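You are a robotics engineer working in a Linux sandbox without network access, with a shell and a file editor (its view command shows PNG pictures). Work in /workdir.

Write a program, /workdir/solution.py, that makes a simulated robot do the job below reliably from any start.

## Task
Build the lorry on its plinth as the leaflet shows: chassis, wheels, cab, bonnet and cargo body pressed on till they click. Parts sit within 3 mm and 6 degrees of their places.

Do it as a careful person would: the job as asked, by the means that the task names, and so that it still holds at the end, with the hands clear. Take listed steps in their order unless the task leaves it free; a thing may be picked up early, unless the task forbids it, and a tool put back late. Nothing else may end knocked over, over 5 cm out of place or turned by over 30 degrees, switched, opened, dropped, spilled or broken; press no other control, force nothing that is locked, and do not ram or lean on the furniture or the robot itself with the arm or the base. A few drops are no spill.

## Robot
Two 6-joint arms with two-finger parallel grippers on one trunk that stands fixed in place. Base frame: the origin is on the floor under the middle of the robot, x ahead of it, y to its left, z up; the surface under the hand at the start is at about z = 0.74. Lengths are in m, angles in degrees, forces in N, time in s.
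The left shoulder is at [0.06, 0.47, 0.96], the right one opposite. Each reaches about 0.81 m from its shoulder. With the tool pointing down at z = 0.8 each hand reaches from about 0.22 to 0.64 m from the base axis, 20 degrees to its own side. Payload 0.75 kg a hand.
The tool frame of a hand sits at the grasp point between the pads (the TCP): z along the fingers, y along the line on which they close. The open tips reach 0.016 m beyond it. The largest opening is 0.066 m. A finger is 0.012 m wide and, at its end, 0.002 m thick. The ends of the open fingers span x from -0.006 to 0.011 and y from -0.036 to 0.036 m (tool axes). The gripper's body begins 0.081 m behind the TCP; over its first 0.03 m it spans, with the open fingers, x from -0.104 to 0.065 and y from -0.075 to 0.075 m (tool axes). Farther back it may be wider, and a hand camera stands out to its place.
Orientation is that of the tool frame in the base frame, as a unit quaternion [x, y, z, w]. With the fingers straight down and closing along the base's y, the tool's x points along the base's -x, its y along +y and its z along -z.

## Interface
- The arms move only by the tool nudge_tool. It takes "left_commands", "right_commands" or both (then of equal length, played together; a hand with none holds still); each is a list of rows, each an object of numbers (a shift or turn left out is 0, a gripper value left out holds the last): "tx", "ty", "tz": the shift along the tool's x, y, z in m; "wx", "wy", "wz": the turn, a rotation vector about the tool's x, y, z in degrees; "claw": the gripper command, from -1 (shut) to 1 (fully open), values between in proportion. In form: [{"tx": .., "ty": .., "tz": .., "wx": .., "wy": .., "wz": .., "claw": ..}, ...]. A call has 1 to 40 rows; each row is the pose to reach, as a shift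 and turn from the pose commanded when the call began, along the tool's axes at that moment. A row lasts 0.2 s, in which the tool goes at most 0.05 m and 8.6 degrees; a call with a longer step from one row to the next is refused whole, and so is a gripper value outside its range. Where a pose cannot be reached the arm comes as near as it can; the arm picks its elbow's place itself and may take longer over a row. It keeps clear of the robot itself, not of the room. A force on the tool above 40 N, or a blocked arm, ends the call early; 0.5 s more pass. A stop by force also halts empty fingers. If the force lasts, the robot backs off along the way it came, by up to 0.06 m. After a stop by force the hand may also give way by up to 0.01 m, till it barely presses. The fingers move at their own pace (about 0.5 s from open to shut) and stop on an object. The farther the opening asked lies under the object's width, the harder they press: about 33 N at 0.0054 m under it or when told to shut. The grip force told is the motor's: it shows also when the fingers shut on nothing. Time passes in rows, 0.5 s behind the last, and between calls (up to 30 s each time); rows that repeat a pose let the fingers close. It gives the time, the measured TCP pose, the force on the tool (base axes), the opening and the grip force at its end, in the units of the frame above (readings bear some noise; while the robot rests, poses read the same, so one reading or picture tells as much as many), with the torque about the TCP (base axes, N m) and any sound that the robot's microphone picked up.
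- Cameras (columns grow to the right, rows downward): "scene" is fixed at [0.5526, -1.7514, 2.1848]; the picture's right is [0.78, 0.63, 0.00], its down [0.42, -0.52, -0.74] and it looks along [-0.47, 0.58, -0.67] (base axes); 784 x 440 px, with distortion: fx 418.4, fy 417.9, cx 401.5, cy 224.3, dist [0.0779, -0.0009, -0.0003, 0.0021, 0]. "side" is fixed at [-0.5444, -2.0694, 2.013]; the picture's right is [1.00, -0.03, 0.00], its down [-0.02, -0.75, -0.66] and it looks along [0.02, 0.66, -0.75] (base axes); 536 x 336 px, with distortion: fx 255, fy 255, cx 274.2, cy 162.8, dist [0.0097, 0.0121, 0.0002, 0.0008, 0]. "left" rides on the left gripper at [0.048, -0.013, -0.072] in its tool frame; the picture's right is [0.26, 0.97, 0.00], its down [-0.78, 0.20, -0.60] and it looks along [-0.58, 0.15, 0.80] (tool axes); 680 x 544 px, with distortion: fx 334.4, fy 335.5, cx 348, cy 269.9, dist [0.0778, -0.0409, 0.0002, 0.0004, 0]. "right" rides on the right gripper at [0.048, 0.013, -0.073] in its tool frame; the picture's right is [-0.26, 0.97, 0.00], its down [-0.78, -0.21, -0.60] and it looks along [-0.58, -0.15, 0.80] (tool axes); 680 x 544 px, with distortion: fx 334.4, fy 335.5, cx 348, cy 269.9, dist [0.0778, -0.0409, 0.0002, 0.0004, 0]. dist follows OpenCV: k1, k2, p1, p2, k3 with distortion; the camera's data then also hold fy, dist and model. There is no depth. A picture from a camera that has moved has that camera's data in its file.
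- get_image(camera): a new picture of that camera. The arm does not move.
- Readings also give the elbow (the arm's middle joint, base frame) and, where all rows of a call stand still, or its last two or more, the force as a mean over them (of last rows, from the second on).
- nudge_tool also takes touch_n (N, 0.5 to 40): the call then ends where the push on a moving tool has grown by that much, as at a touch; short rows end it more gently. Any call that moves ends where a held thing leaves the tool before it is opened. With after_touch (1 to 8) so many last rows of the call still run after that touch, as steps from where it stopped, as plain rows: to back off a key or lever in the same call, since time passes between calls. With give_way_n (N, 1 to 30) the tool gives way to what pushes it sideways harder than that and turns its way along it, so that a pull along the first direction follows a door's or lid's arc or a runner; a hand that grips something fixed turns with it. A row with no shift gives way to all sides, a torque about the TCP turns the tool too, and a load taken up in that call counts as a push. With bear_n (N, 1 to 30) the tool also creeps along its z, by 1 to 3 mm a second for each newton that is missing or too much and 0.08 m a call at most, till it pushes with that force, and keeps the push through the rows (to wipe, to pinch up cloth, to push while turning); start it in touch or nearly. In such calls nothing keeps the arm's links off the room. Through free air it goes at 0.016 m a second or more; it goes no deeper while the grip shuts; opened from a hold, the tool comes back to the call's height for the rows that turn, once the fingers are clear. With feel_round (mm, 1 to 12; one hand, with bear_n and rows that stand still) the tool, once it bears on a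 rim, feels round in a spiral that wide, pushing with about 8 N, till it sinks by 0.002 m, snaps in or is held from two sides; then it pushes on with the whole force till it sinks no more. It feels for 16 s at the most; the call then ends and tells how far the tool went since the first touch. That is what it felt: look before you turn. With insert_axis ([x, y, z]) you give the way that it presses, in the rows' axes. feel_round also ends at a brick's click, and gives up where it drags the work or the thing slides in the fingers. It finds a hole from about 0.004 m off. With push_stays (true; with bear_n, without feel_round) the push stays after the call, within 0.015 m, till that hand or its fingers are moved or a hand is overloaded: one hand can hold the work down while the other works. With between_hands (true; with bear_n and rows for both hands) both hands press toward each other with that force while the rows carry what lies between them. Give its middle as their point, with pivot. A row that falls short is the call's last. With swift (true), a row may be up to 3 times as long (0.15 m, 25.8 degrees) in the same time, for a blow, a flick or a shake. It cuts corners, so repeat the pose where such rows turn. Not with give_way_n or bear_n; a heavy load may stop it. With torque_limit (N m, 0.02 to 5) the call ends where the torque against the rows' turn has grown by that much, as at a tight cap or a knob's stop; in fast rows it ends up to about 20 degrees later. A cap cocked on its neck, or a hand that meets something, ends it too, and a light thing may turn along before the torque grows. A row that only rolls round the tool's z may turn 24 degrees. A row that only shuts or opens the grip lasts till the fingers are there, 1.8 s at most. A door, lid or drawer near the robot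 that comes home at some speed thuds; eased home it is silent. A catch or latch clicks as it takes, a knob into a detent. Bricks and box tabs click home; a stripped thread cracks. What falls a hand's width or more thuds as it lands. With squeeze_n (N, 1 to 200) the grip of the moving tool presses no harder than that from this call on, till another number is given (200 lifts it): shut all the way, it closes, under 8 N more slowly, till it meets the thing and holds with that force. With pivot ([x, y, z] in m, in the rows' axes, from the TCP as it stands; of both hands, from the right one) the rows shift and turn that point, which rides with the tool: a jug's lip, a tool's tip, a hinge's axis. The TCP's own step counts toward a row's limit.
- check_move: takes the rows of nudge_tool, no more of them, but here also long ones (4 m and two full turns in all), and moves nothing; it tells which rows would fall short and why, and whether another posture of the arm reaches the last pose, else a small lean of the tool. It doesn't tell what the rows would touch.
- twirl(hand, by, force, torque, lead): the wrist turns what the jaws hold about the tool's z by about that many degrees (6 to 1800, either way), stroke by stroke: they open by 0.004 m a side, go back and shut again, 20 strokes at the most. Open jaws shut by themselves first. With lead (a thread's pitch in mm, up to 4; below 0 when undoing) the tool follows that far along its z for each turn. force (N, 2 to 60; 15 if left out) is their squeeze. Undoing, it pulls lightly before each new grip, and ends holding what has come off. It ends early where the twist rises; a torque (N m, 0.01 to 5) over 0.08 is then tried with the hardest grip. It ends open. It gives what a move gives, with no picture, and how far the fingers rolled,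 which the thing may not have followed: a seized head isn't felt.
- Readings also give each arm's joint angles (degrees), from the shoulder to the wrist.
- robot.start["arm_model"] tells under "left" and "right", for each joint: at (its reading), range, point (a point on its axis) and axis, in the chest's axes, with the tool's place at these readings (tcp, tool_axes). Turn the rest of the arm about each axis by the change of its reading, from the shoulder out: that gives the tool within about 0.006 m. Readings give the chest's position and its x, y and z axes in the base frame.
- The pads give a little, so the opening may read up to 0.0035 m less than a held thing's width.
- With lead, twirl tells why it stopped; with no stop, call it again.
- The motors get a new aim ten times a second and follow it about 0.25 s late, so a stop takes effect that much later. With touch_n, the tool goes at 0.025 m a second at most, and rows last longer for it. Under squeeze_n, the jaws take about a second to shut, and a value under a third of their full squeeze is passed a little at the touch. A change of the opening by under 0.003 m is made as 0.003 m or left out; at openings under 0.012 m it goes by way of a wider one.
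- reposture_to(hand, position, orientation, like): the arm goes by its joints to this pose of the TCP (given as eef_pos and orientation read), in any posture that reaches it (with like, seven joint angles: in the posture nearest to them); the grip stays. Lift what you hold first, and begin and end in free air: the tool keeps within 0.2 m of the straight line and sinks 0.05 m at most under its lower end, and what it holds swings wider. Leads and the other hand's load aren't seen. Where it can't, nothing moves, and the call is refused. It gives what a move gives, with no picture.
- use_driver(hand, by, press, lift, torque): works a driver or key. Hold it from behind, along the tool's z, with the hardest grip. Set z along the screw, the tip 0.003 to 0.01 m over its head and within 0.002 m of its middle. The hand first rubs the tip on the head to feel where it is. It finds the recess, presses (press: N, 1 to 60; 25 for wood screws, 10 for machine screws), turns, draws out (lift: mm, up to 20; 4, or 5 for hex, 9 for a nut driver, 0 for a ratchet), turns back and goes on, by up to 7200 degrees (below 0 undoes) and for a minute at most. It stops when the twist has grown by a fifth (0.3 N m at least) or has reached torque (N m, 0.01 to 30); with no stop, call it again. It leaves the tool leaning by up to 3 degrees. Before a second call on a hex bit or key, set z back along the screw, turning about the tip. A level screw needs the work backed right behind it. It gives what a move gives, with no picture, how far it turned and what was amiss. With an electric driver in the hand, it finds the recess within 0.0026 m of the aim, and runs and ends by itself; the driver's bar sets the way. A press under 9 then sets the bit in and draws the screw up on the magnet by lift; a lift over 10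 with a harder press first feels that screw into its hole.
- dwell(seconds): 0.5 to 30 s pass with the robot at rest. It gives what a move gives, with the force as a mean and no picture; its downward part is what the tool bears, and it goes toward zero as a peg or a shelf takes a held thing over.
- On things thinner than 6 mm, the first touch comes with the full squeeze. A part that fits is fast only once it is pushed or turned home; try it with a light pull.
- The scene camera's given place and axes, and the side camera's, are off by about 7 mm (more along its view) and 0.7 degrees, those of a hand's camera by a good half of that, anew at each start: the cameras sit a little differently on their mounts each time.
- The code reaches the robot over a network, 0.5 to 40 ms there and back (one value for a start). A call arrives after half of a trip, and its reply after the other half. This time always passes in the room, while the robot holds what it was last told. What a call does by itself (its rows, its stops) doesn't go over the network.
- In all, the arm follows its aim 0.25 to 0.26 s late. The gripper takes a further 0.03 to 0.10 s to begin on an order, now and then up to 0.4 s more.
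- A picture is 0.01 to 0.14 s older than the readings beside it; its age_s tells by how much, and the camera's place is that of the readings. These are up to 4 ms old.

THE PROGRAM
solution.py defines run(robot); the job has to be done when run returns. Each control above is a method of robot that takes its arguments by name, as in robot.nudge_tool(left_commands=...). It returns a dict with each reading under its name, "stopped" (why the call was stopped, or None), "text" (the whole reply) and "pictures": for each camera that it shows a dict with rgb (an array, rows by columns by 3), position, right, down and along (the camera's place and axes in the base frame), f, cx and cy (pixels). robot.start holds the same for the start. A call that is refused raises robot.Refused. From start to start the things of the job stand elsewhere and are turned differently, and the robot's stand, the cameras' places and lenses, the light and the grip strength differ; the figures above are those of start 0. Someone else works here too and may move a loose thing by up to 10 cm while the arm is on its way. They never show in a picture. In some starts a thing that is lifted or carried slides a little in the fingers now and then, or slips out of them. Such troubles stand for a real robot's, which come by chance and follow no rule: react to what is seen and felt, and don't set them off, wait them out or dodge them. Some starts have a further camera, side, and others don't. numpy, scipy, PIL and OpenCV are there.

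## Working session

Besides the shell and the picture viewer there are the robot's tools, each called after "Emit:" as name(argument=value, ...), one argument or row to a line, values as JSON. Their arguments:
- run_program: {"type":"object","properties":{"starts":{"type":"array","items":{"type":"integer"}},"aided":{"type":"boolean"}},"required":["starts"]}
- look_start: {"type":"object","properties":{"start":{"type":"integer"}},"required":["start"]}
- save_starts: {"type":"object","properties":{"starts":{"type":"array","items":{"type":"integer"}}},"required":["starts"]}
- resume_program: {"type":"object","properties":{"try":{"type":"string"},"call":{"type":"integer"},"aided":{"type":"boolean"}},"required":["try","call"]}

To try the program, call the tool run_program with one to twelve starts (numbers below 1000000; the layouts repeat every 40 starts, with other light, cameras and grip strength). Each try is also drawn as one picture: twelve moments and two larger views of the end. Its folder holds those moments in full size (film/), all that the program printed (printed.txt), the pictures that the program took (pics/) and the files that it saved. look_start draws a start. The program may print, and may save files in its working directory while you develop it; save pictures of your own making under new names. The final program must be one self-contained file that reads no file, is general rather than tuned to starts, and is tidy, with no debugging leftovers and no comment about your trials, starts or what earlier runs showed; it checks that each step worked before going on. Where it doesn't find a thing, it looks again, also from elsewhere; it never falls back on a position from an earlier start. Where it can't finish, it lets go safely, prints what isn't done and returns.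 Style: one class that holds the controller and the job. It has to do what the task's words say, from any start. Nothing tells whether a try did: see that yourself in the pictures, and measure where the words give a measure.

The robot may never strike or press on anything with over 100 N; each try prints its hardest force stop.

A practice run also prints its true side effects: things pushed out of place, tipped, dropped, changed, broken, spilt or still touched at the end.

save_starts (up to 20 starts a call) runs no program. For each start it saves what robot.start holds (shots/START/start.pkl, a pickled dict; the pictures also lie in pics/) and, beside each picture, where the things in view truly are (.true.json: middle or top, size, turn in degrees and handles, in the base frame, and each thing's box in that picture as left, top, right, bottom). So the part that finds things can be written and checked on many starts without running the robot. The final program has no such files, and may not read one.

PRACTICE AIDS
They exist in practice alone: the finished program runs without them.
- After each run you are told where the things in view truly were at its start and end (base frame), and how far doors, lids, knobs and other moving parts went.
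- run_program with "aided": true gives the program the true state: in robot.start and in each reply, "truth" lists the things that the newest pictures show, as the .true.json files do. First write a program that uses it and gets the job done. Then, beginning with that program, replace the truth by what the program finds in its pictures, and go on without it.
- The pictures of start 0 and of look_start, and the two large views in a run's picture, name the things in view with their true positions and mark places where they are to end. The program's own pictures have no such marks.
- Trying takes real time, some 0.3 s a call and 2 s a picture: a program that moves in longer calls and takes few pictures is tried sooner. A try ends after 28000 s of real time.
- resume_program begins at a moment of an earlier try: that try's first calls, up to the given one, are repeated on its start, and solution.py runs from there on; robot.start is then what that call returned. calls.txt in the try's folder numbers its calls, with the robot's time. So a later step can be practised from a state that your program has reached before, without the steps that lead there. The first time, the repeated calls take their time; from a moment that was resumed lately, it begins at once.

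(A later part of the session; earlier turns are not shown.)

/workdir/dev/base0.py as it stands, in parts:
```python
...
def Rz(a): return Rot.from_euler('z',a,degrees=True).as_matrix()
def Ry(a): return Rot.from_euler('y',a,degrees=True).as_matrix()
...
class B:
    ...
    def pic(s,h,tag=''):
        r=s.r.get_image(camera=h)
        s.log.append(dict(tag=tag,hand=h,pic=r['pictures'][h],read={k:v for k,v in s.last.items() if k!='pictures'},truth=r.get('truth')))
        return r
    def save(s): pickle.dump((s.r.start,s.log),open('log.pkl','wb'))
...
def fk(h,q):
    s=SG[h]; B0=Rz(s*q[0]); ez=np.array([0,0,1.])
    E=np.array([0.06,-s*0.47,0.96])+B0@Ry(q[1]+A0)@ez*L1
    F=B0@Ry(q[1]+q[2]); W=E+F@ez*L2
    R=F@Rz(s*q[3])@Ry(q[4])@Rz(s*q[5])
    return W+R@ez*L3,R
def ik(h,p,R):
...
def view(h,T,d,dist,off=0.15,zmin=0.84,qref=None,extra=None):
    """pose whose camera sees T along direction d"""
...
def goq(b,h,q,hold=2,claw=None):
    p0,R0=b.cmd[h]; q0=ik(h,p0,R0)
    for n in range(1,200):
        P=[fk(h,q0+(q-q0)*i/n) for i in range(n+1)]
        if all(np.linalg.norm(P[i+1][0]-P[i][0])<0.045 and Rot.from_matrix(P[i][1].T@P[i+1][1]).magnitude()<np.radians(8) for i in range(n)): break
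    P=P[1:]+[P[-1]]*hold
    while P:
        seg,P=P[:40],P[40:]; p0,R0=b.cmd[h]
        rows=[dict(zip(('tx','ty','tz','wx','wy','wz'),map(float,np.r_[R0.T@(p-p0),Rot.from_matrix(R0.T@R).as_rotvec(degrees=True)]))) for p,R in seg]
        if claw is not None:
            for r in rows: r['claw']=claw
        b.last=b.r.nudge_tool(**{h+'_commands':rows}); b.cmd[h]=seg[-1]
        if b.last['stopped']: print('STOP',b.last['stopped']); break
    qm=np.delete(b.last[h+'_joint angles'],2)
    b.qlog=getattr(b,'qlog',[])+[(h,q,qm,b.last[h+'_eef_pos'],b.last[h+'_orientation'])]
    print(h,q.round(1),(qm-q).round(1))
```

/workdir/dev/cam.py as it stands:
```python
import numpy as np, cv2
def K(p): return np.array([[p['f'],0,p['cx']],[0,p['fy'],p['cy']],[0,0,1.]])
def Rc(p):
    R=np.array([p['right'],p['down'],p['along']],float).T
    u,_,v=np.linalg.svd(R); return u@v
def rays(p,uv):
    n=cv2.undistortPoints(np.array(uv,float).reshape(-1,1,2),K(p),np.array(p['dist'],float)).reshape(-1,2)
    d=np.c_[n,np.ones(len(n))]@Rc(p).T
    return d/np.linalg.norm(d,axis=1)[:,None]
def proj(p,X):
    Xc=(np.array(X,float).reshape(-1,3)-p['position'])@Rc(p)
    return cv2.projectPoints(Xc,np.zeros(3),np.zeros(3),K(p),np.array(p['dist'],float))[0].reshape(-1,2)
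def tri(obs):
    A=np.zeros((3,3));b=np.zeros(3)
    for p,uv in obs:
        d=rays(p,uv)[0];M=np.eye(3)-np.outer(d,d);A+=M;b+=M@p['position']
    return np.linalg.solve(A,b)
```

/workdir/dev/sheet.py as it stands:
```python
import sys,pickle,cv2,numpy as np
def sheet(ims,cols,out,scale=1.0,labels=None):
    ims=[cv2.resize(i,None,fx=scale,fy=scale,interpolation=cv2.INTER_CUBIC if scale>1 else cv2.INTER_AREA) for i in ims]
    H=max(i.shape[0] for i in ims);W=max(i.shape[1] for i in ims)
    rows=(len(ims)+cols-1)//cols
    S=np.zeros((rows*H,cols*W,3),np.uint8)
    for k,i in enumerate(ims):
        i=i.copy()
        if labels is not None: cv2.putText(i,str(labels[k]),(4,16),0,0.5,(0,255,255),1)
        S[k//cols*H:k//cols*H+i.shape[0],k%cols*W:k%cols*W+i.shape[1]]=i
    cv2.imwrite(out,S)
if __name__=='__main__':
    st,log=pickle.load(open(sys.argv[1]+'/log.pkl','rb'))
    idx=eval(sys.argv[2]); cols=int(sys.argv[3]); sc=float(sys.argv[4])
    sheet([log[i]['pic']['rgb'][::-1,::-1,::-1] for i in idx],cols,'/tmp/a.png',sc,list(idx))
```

Emit:
run_program(
  starts=[3],
)

```text
start 3: the program ran to its end; ended at 64 s after 41 calls; force stops 0; side effects: none; picture: runs/006_start3/film.png
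truly, at the start (base frame, m): slate plinth middle [0.362, 0.045, 0.768], turned -89.0 degrees; lorry engine middle [0.433, 0.502, 0.763], turned -167.0 degrees; lorry radiator middle [0.265, 0.483, 0.77], turned -7.0 degrees; lorry seat middle [0.443, 0.436, 0.77], turned 100.0 degrees; lorry seat middle [0.392, 0.429, 0.77], turned 152.0 degrees; steering column middle [0.391, 0.288, 0.767], turned 71.0 degrees; lorry windscreen middle [0.5, -0.253, 0.767], turned -90.0 degrees; cab roof middle [0.478, -0.131, 0.756], turned -90.0 degrees; lorry fuel tank middle [0.482, 0.443, 0.763], turned -90.0 degrees; oil drum middle [0.402, -0.144, 0.769], turned 48.0 degrees; oil drum middle [0.42, -0.303, 0.769], turned -130.0 degrees; tailgate middle [0.458, -0.253, 0.761], turned -90.0 degrees; lorry chassis middle [0.365, 0.188, 0.764], turned 91.0 degrees; lorry cab middle [0.478, 0.335, 0.787], turned -90.0 degrees; lorry bonnet middle [0.327, 0.351, 0.773], turned -90.0 degrees; cargo body middle [0.272, -0.108, 0.772], turned -91.0 degrees
truly, at the end (base frame, m): slate plinth middle [0.362, 0.045, 0.768], turned -89.0 degrees; lorry engine middle [0.433, 0.502, 0.763], turned -167.0 degrees; lorry radiator middle [0.265, 0.483, 0.77], turned -7.0 degrees; lorry seat middle [0.443, 0.436, 0.77], turned 100.0 degrees; lorry seat middle [0.392, 0.429, 0.77], turned 152.0 degrees; steering column middle [0.391, 0.288, 0.767], turned 71.0 degrees; lorry windscreen middle [0.5, -0.253, 0.767], turned -90.0 degrees; cab roof middle [0.478, -0.131, 0.756], turned -90.0 degrees; lorry fuel tank middle [0.482, 0.443, 0.763], turned -90.0 degrees; oil drum middle [0.402, -0.144, 0.769], turned 48.0 degrees; oil drum middle [0.42, -0.303, 0.769], turned -130.0 degrees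; tailgate middle [0.458, -0.253, 0.761], turned -90.0 degrees; lorry chassis middle [0.365, 0.188, 0.764], turned 91.0 degrees; lorry cab middle [0.478, 0.335, 0.787], turned -90.0 degrees; lorry bonnet middle [0.327, 0.351, 0.773], turned -90.0 degrees; cargo body middle [0.272, -0.108, 0.772], turned -91.0 degrees
.2 0.15 0 [33. 41. 61. 56. 35. 19.]
left 0.58 0.46 0.17 0.15 0 [35. 48. 58. 38. 39. 20.]
left 0.42 0.46 0.15 0.3 0 [ 49.  64.  38. -68.  78. -22.]
left 0.26 0.46 0.135 0.15 0 [ 41.  64.  31. -47.  85. -14.]
left 0.1 0.46 0.135 0.15 0 [ 36.  50.  58. -49.  72.  -7.]
left 0.1 0.17 0.17 0.3 -0.6 [ 36.  47.  65. -38.  75. -26.]
left 0.26 0.17 0.17 0.3 -0.6 [ 43.  56.  50. -43.  83. -30.]
left 0.42 0.17 0.17 0.6 -0.6 [ 46.  56.  51. -46.  72. -33.]
left 0.58 0.17 0.2 0.15 -0.3 [37. 49. 60. 32. 50. 27.]
right 0.9 0.74 0.17 0.15 0 [26. 41. 56. 34. 52. 20.]
right 0.74 0.74 0.17 0.15 0 [31. 44. 56. 50. 37. 23.]
right 0.74 0.46 0.15 0.5 0 [ 50.  64.  37. -68.  71. -22.]
right 0.9 0.46 0.15 0.3 0 [ 36.  53.  42. -10.  73.   1.]
right 0.9 0.17 0.17 0.6 -0.6 [ 44.  52.  58. -44.  71. -30.]
right 0.74 0.17 0.2 0.15 -0.3 [36. 46. 64. 29. 51. 27.]
right [ 10. -10. 105.   0.  85.  10.] [-0.8  0.9  0.   1.1  0.  -0.7]
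left [24.7 50.7 31.5 -7.3 84.6 -4.2] [ 0.1  0.7 -0.7 -0.1  0.7 -0.1]
left [ 37.5  45.2  55.8 -56.5  60.4 -25.4] [-0.1  3.  -1.1  0.4  0.8 -0.3]
left [26.  42.1 58.1 48.2 45.6 16. ] [ 0.2  2.7 -0.8 -0.8  0.4  0. ]
left [32.8 41.  60.9 56.1 35.2 19.5] [-0.2  2.9 -1.  -1.2  0.8  0.6]
left [35.1 48.2 57.8 38.3 39.3 19.8] [-0.3  0.3  0.  -0.3  0.2  0.1]
left [ 48.8  64.2  38.1 -68.1  77.9 -21.7] [-0.2  0.9 -1.3  0.4  0.6 -1. ]
left [ 41.5  63.5  31.2 -47.   84.9 -13.6] [ 0.2  1.6 -0.8 -0.3  0.5 -0.7]
left [ 36.2  49.8  58.1 -49.3  72.2  -7.1] [ 0.2  2.7 -0.7  0.   0.5 -0.3]
left [ 35.7  47.2  65.3 -38.2  75.5 -25.5] [ 0.2  2.4 -0.4 -0.1 -0.1  0. ]
left [ 42.8  56.1  50.5 -43.4  82.8 -29.6] [-0.1  0.4 -0.4  0.2  0.2 -0.3]
left [ 46.1  56.   51.5 -45.5  72.1 -33.2] [-0.1  0.9 -1.2 -0.1  0.8 -0.3]
left [37.4 48.5 60.2 32.2 49.9 27.2] [ 0.1  2.7 -0.5 -0.7  0.4 -0.1]
left [40.8 33.5 67.9 28.  54.5 35.5] [-0.2  2.8 -0.9 -0.5  0.1 -0.2]
left [ 10. -10. 105.   0.  85.  10.] [ 0.4  1.4 -0.6  0.1  0.   0.5]
right [25.9 40.6 56.3 33.7 52.  19.9] [-0.3 -0.4  0.5  0.9  0.4 -0.6]
right [30.6 44.4 56.1 50.4 37.5 22.7] [-0.4 -0.5  0.4  1.   0.4 -0.8]
right [ 50.1  64.5  37.4 -67.7  71.4 -22.2] [-0.2 -0.5 -0.2  1.5 -0.1 -0.5]
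right [ 35.7  52.9  41.9 -10.3  72.6   1.3] [ 0.1  2.6 -1.5  0.8  0.6 -0.8]
right [ 44.4  52.3  57.9 -43.9  71.3 -30.4] [-0.2  1.9 -0.5  1.  -0.1 -0.1]
right [36.5 45.9 64.  28.5 50.8 27.4] [ 0.   2.1 -0.7  0.4  0.9 -0.5]
right [39.9 31.1 70.8 24.7 56.4 35.4] [-0.6  1.5  0.   1.  -0.  -0.9]
right [ 10. -10. 105.   0.  85.  10.] [-0.7  0.7  0.3  1.3 -0.4 -0.8]
```

```bash
cd /workdir; python3 - <<'EOF'
import sys,glob; sys.path.insert(0,'dev')
from cam import *
from sheet import sheet
import pickle
st,log=pickle.load(open(sorted(glob.glob('runs/*_start3'))[-1]+'/log.pkl','rb'))
BL=np.array([0.59,0.264,0.745]);BR=np.array([0.58,-0.156,0.745]);up=np.array([0.14,0,0.263])
ims=[]
T=[(u,v) for us in ((0.1,0.26,0.42,0.58),(0.9,0.74)) for k,v in enumerate((0.74,0.46,0.17)) for u in (us if k%2==0 else us[::-1])]
for l,(u,v) in zip(log,T):
    a,b=np.meshgrid(np.linspace(u-0.16,u+0.16,470),np.linspace(v+0.2,v-0.2,410))
    X=BL+a[...,None]*(BR-BL)+b[...,None]*up
    m=proj(l['pic'],X.reshape(-1,3)).reshape(410,470,2).astype('f')
    im=cv2.remap(l['pic']['rgb'],m[...,0],m[...,1],cv2.INTER_CUBIC).astype('f')
    im=np.clip(im/np.percentile(im,95,axis=(0,1))*245,0,255).astype('u1')
    ims.append(im[...,::-1])
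pickle.dump(ims,open('/tmp/leaf.pkl','wb'))
sheet(ims[:12],4,'/tmp/a.png',1,range(12)); sheet(ims[12:],3,'/tmp/b.png',1.2,range(12,18))
EOF
```

```text
(no output)
```

View /tmp/a.png

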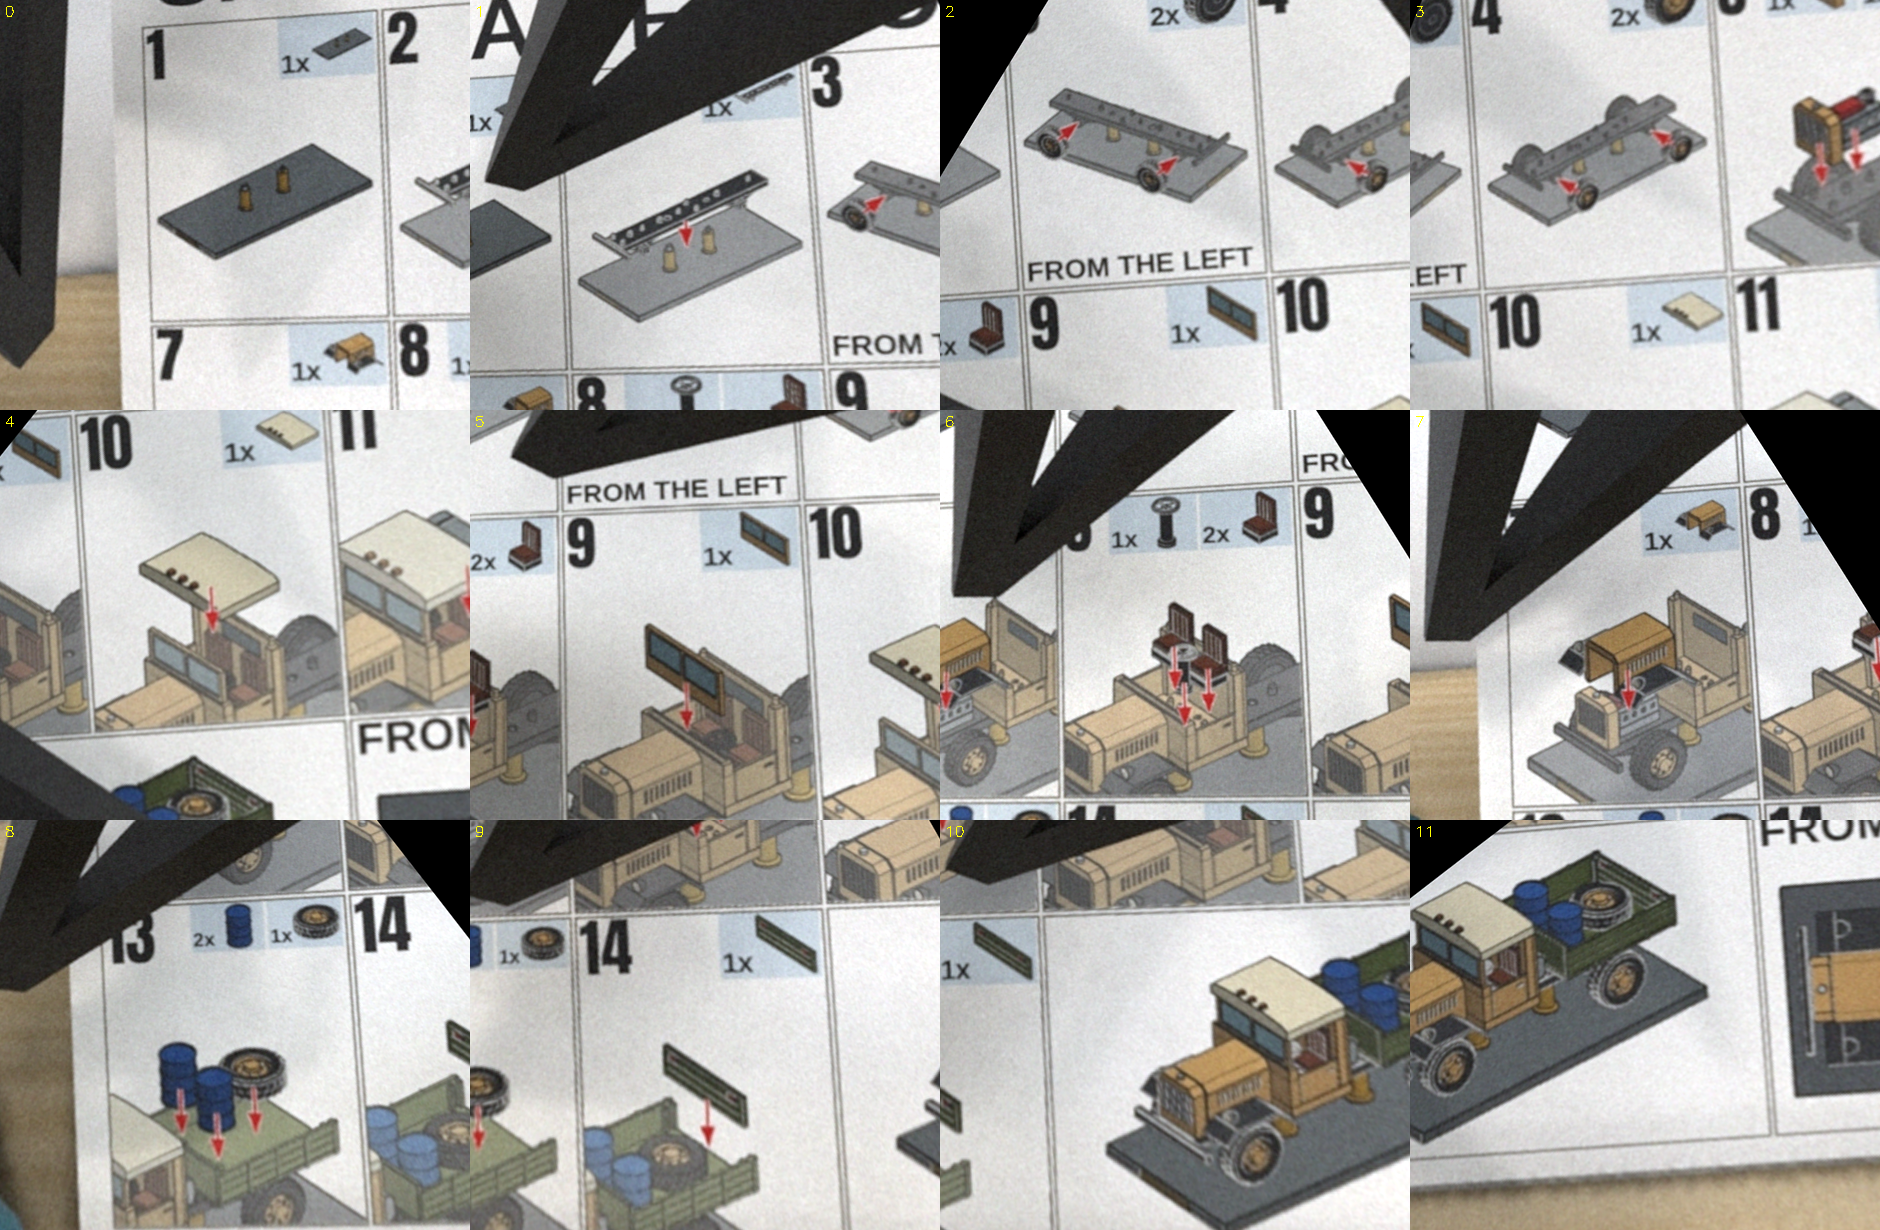

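View /tmp/b.png

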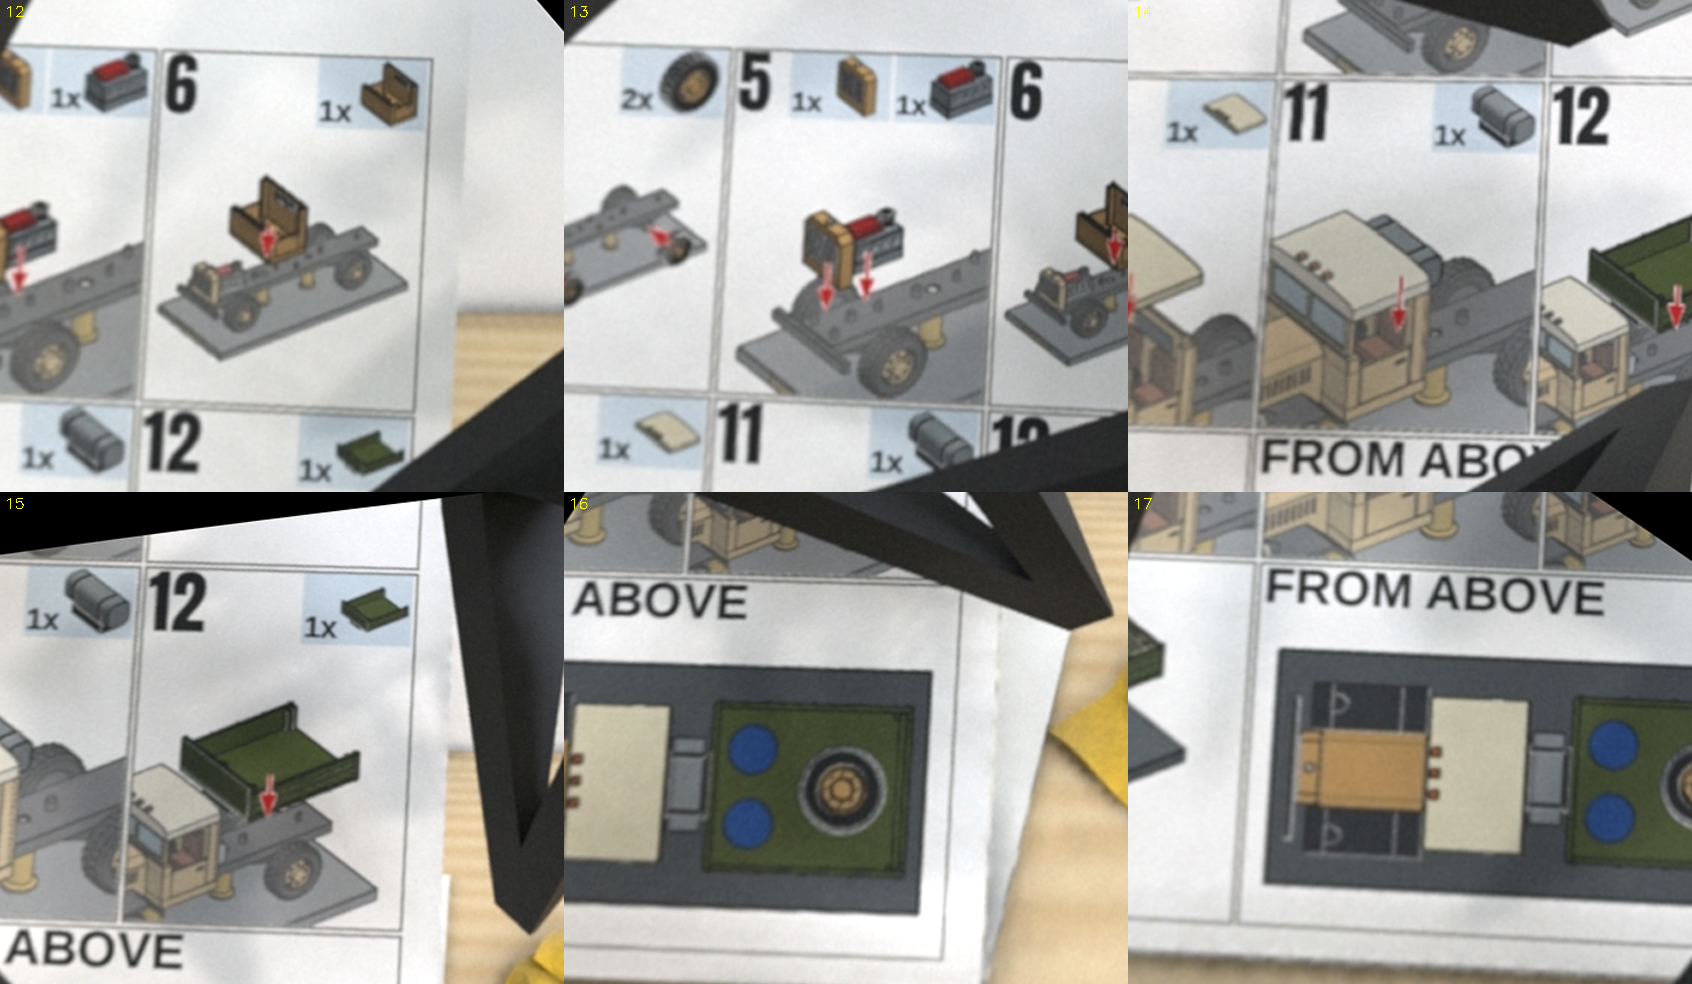

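```bash
cd /workdir
python3 - <<'EOF'
import sys; sys.path.insert(0,'dev')
from sheet import sheet
import pickle,cv2,numpy as np
ims=[]
for s in range(40):
    d=pickle.load(open(f'shots/{s}/start.pkl','rb'))
    ims.append(d['pictures']['left']['rgb'][:400,:520][::-1,::-1,::-1])
sheet(ims,7,'/tmp/a.png',0.53,range(40))
EOF
```

```text
(no output)
```

View /tmp/a.png

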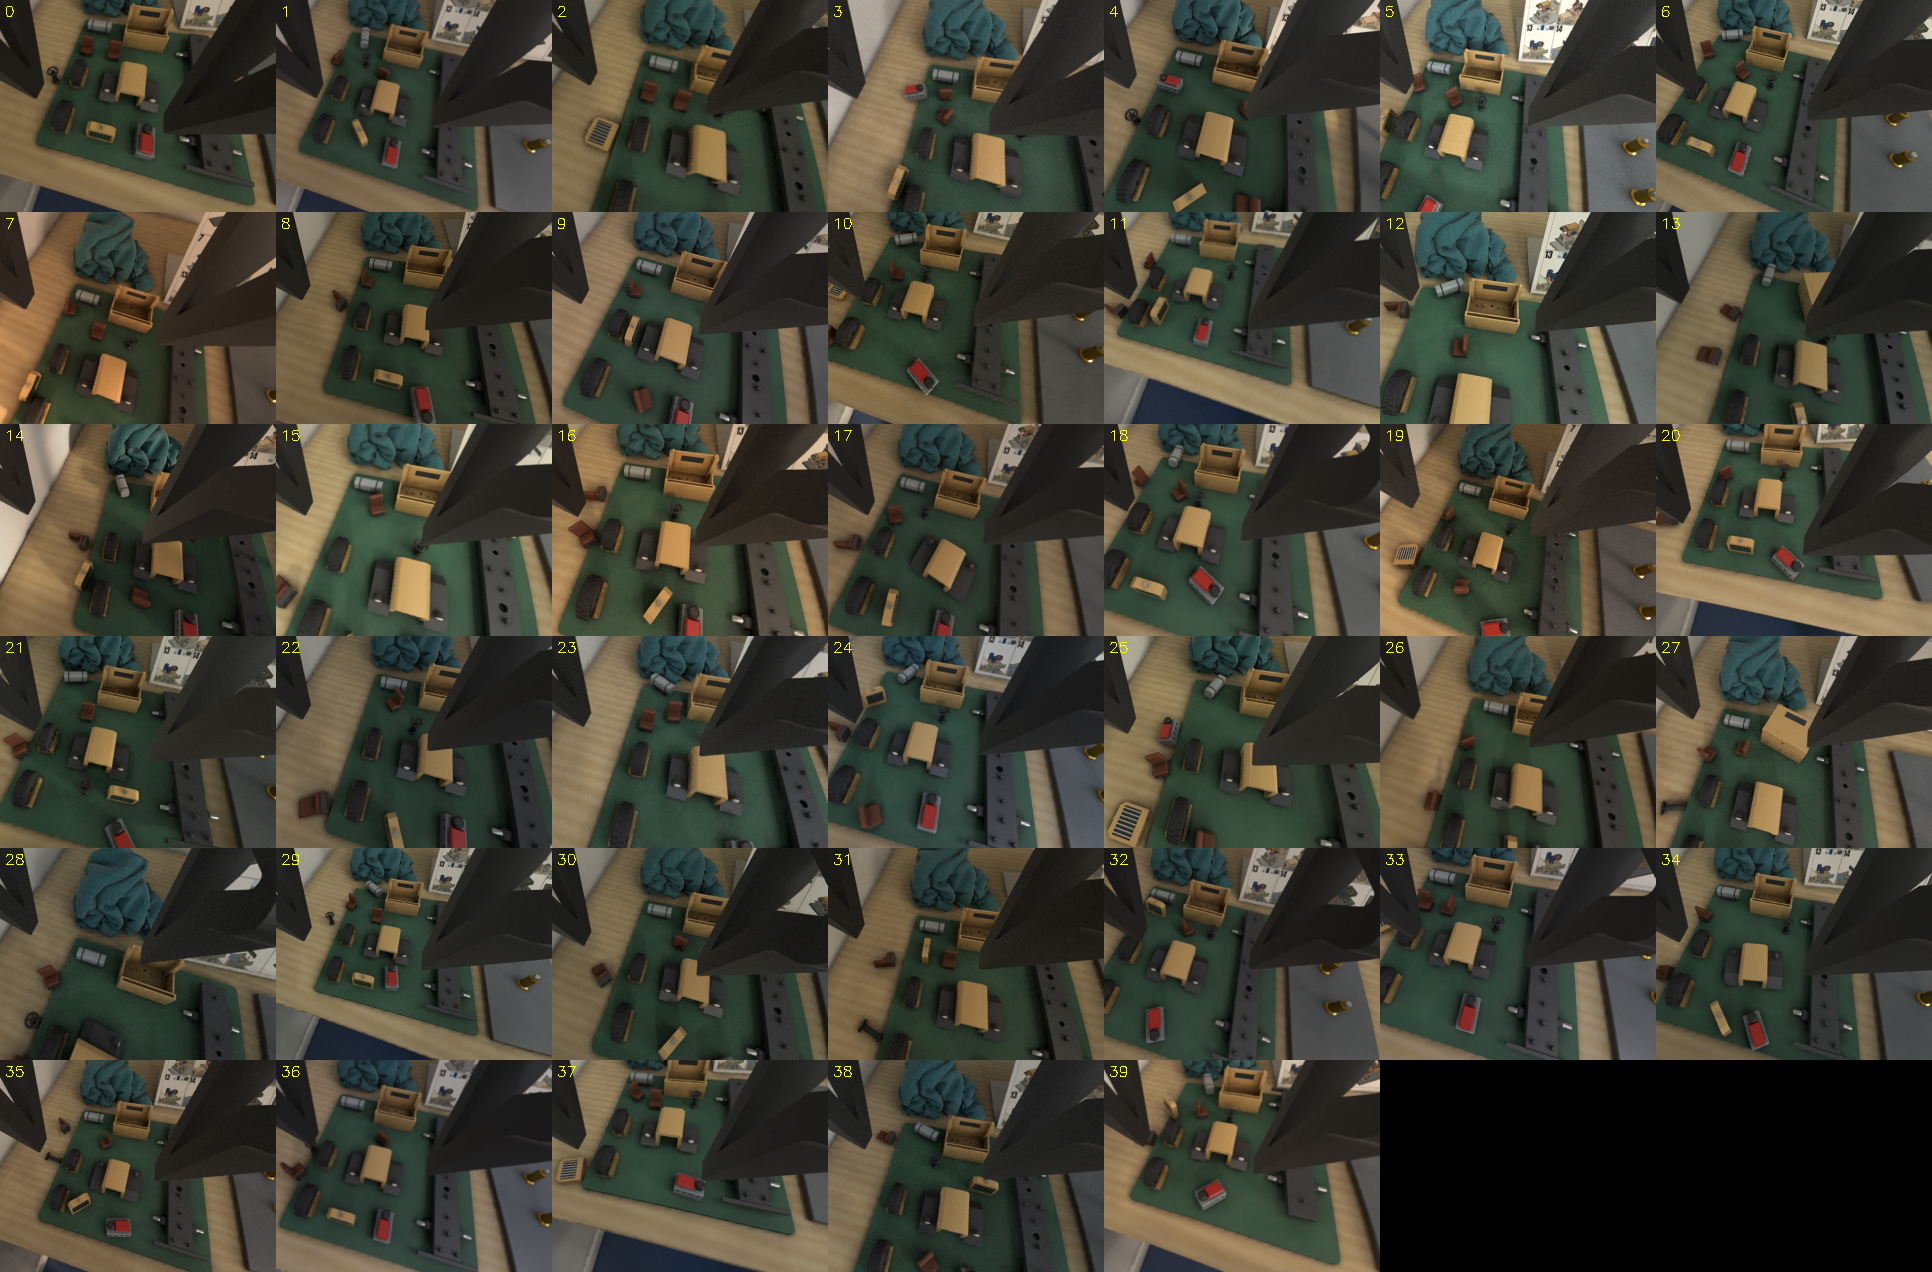

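```bash
cd /workdir; cat dev/base0.py > solution.py; cat >> solution.py <<'EOF'
THINGS=[('left','chasF',(0.31,0.267,0.765)),('left','chasM',(0.41,0.267,0.765)),('left','chasR',(0.50,0.267,0.765)),
 ('left','steer',(0.458,0.373,0.77)),('left','cab',(0.528,0.385,0.785)),('left','tank',(0.532,0.493,0.765)),('left','seat',(0.459,0.432,0.77)),
 ('left','bonnet',(0.377,0.401,0.775)),('left','wheel',(0.382,0.503,0.774)),('left','rad',(0.383,0.549,0.765)),('left','engine',(0.267,0.415,0.765)),
 ('left','plinth',(0.37,0.106,0.775)),
 ('right','plinth',(0.33,0.106,0.765)),('right','cargo',(0.284,-0.067,0.772)),('right','drum',(0.452,-0.076,0.77)),('right','roof',(0.522,-0.083,0.756)),('right','wind',(0.53,-0.205,0.765)),('right','spare',(0.33,-0.22,0.76)),('right','wheelR',(0.33,-0.32,0.774))]
def plan():
    out=[]
    def clear(P):
        if (P[:,0]>0.56+0.5*(P[:,2]-0.80)).any() or P[:,1].max()>0.68: return False
        if ((P[:,0]>0.46)&(P[:,1]>0.3)&(P[:,1]<0.47)&(P[:,2]<0.855)).any(): return False
        if ((P[:,0]<0.24)&(P[:,2]<0.95)).any(): return False
        return True
    qr={}
    for h,name,T in THINGS:
        n=0
        for el,az in [(85,0)]+[(42,a) for a in range(0,360,60)]:
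            for dist,de,da in [(d,e,a) for d in (0.135,0.15,0.17,0.2) for e in (0,10,20) for a in (0,15,-15)]:
                if el+de>90: continue
                d=Rz(az+da)@Ry(el+de)@[1,0,0]
                r=view(h,T,d,dist,off=-0.12,zmin=0.822,qref=qr.get(h),extra=clear)
                if r: break
            if r: out.append((h,name,r[3])); qr[h]=r[3]; n+=1
        print(name,n)
    return out
def raised(h,q,dz):
    p,R=fk(h,q)
    for dx in (0,0.01,0.02,0.04):
        qq=ik(h,p+[-dx,0,dz],R)
        if qq is not None and qq[2]>20: return qq
def run(robot):
    b=B(robot); P=plan()
    home=np.array([10,-10,105,0,85,10.])
    goq(b,'right',home)
    for h in ('left','right'):
        for hh,name,q in P:
            if hh!=h: continue
            q0=ik(h,*b.cmd[h]); qa=raised(h,q0,0.07); qb=raised(h,q,0.07)
            for k in range(10):
                if min(fk(h,qa+(qb-qa)*f)[0][2] for f in np.linspace(0,1,11))>0.895: break
                qa=qa-[0,1.5,0,0,0,0]; qb=qb-[0,1.5,0,0,0,0]
            goq(b,h,qa,hold=0); goq(b,h,qb,hold=0); goq(b,h,q-[0,0.6,0,0,0,0],hold=3); b.pic(h,name)
        goq(b,h,raised(h,ik(h,*b.cmd[h]),0.1)); goq(b,h,home)
    b.save(); pickle.dump(b.qlog,open('qlog.pkl','wb'))
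EOF
sed -i 's/^    print(h,q.round(1),(qm-q).round(1))/    pass/' solution.py
time python3 -c "
import solution,pickle
P=solution.plan(); print(len(P))
s=open('solution.py').read().replace('P=plan()','P=[(h,n,np.array(q)) for h,n,q in %r]'%[(h,n,q.round(2).tolist()) for h,n,q in P])
open('solution.py','w').write(s)
"
```

```text
chasF 7
chasM 7
chasR 6
steer 7
cab 7
tank 5
seat 7
bonnet 7
wheel 7
rad 7
engine 6
plinth 7
plinth 5
cargo 6
drum 7
roof 5
wind 6
spare 7
wheelR 7
123
real	0m7.753s
user	0m7.629s
sys	0m0.079s
```

Emit:
run_program(
  starts=[5],
)

```text
start 5: the program ran to its end; ended at 715 s after 498 calls; force stops 0; side effects: none; picture: runs/007_start5/film.png
truly, at the start (base frame, m): slate plinth middle [0.4, 0.106, 0.768], turned -94.0 degrees; lorry engine middle [0.267, 0.415, 0.765], turned 78.0 degrees; lorry radiator middle [0.383, 0.549, 0.762], turned 7.0 degrees; lorry seat middle [0.477, 0.524, 0.77], turned -55.0 degrees; lorry seat middle [0.459, 0.432, 0.77], turned -45.0 degrees; steering column middle [0.458, 0.373, 0.767], turned -90.0 degrees; lorry windscreen middle [0.549, -0.204, 0.767], turned -88.0 degrees; cab roof middle [0.522, -0.083, 0.756], turned -88.0 degrees; lorry fuel tank middle [0.532, 0.493, 0.763], turned -90.0 degrees; oil drum middle [0.452, -0.076, 0.769], turned -115.0 degrees; oil drum middle [0.266, -0.22, 0.769], turned 68.0 degrees; tailgate middle [0.507, -0.206, 0.761], turned -88.0 degrees; lorry chassis middle [0.408, 0.267, 0.764], turned -90.0 degrees; lorry cab middle [0.528, 0.385, 0.787], turned -90.0 degrees; lorry bonnet middle [0.377, 0.401, 0.773], turned -90.0 degrees; cargo body middle [0.284, -0.067, 0.772], turned -2.0 degrees
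truly, at the end (base frame, m): slate plinth middle [0.4, 0.106, 0.768], turned -94.0 degrees; lorry engine middle [0.267, 0.415, 0.765], turned 78.0 degrees; lorry radiator middle [0.383, 0.549, 0.762], turned 7.0 degrees; lorry seat middle [0.477, 0.524, 0.77], turned -55.0 degrees; lorry seat middle [0.467, 0.461, 0.77], turned -47.0 degrees; steering column middle [0.458, 0.373, 0.767], turned -90.0 degrees; lorry windscreen middle [0.549, -0.204, 0.767], turned -88.0 degrees; cab roof middle [0.522, -0.083, 0.756], turned -88.0 degrees; lorry fuel tank middle [0.532, 0.493, 0.763], turned -90.0 degrees; oil drum middle [0.452, -0.076, 0.769], turned -115.0 degrees; oil drum middle [0.266, -0.22, 0.769], turned 68.0 degrees; tailgate middle [0.507, -0.206, 0.761], turned -88.0 degrees; lorry chassis middle [0.408, 0.267, 0.764], turned -90.0 degrees; lorry cab middle [0.528, 0.385, 0.787], turned -90.0 degrees; lorry bonnet middle [0.377, 0.401, 0.773], turned -90.0 degrees; cargo body middle [0.284, -0.067, 0.772], turned -2.0 degrees
```

```bash
cd /workdir; python3 -c "
import pickle,glob
st,log=pickle.load(open(sorted(glob.glob('runs/*_start5'))[-1]+'/log.pkl','rb'))
print([(i,l['tag']) for i,l in enumerate(log) if i==0 or log[i-1]['tag']!=l['tag']],len(log))"
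```

```text
[(0, 'chasF'), (7, 'chasM'), (14, 'chasR'), (20, 'steer'), (27, 'cab'), (34, 'tank'), (39, 'seat'), (46, 'bonnet'), (53, 'wheel'), (60, 'rad'), (67, 'engine'), (73, 'plinth'), (85, 'cargo'), (91, 'drum'), (98, 'roof'), (103, 'wind'), (109, 'spare'), (116, 'wheelR')] 123
```

```bash
cd /workdir; cat > dev/up.py <<'EOF'
import sys,pickle; sys.path.insert(0,'/workdir/dev')
from cam import *
from sheet import sheet
def upright(p,c=(348,235),W=380,H=380,z=1.0,gamma=0.7):
    r=rays(p,[c])[0]; u=proj(p,[p['position']+r*0.15,p['position']+r*0.15+[0,0,0.002]]); d=u[1]-u[0]
    a=np.degrees(np.arctan2(d[0],-d[1]))
    M=cv2.getRotationMatrix2D(c,a,z); M[:,2]+=np.array([W*z/2,H*z/2])-c
    im=cv2.warpAffine(p['rgb'],M,(int(W*z),int(H*z)),flags=cv2.INTER_CUBIC)
    return ((im/255.)**gamma*255).astype('u1')[...,::-1]
if __name__=='__main__':
    st,log=pickle.load(open(sys.argv[1]+'/log.pkl','rb'))
    idx=eval(sys.argv[2]); cols=int(sys.argv[3]); z=float(sys.argv[4]); W=int(sys.argv[5])
    sheet([upright(log[i]['pic'],z=z,W=W,H=W) for i in idx],cols,sys.argv[6] if len(sys.argv)>6 else '/tmp/a.png',1,list(idx))
EOF
python3 dev/up.py runs/007_start5 '[0,1,3,4,6,7,10,14,16,18,73,74]' 4 1.25 380; python3 dev/up.py runs/007_start5 '[20,21,24,27,28,29,30,31,32,33,34,35,37,39,41]' 5 1.3 290 /tmp/b.png
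```

```text
(no output)
```

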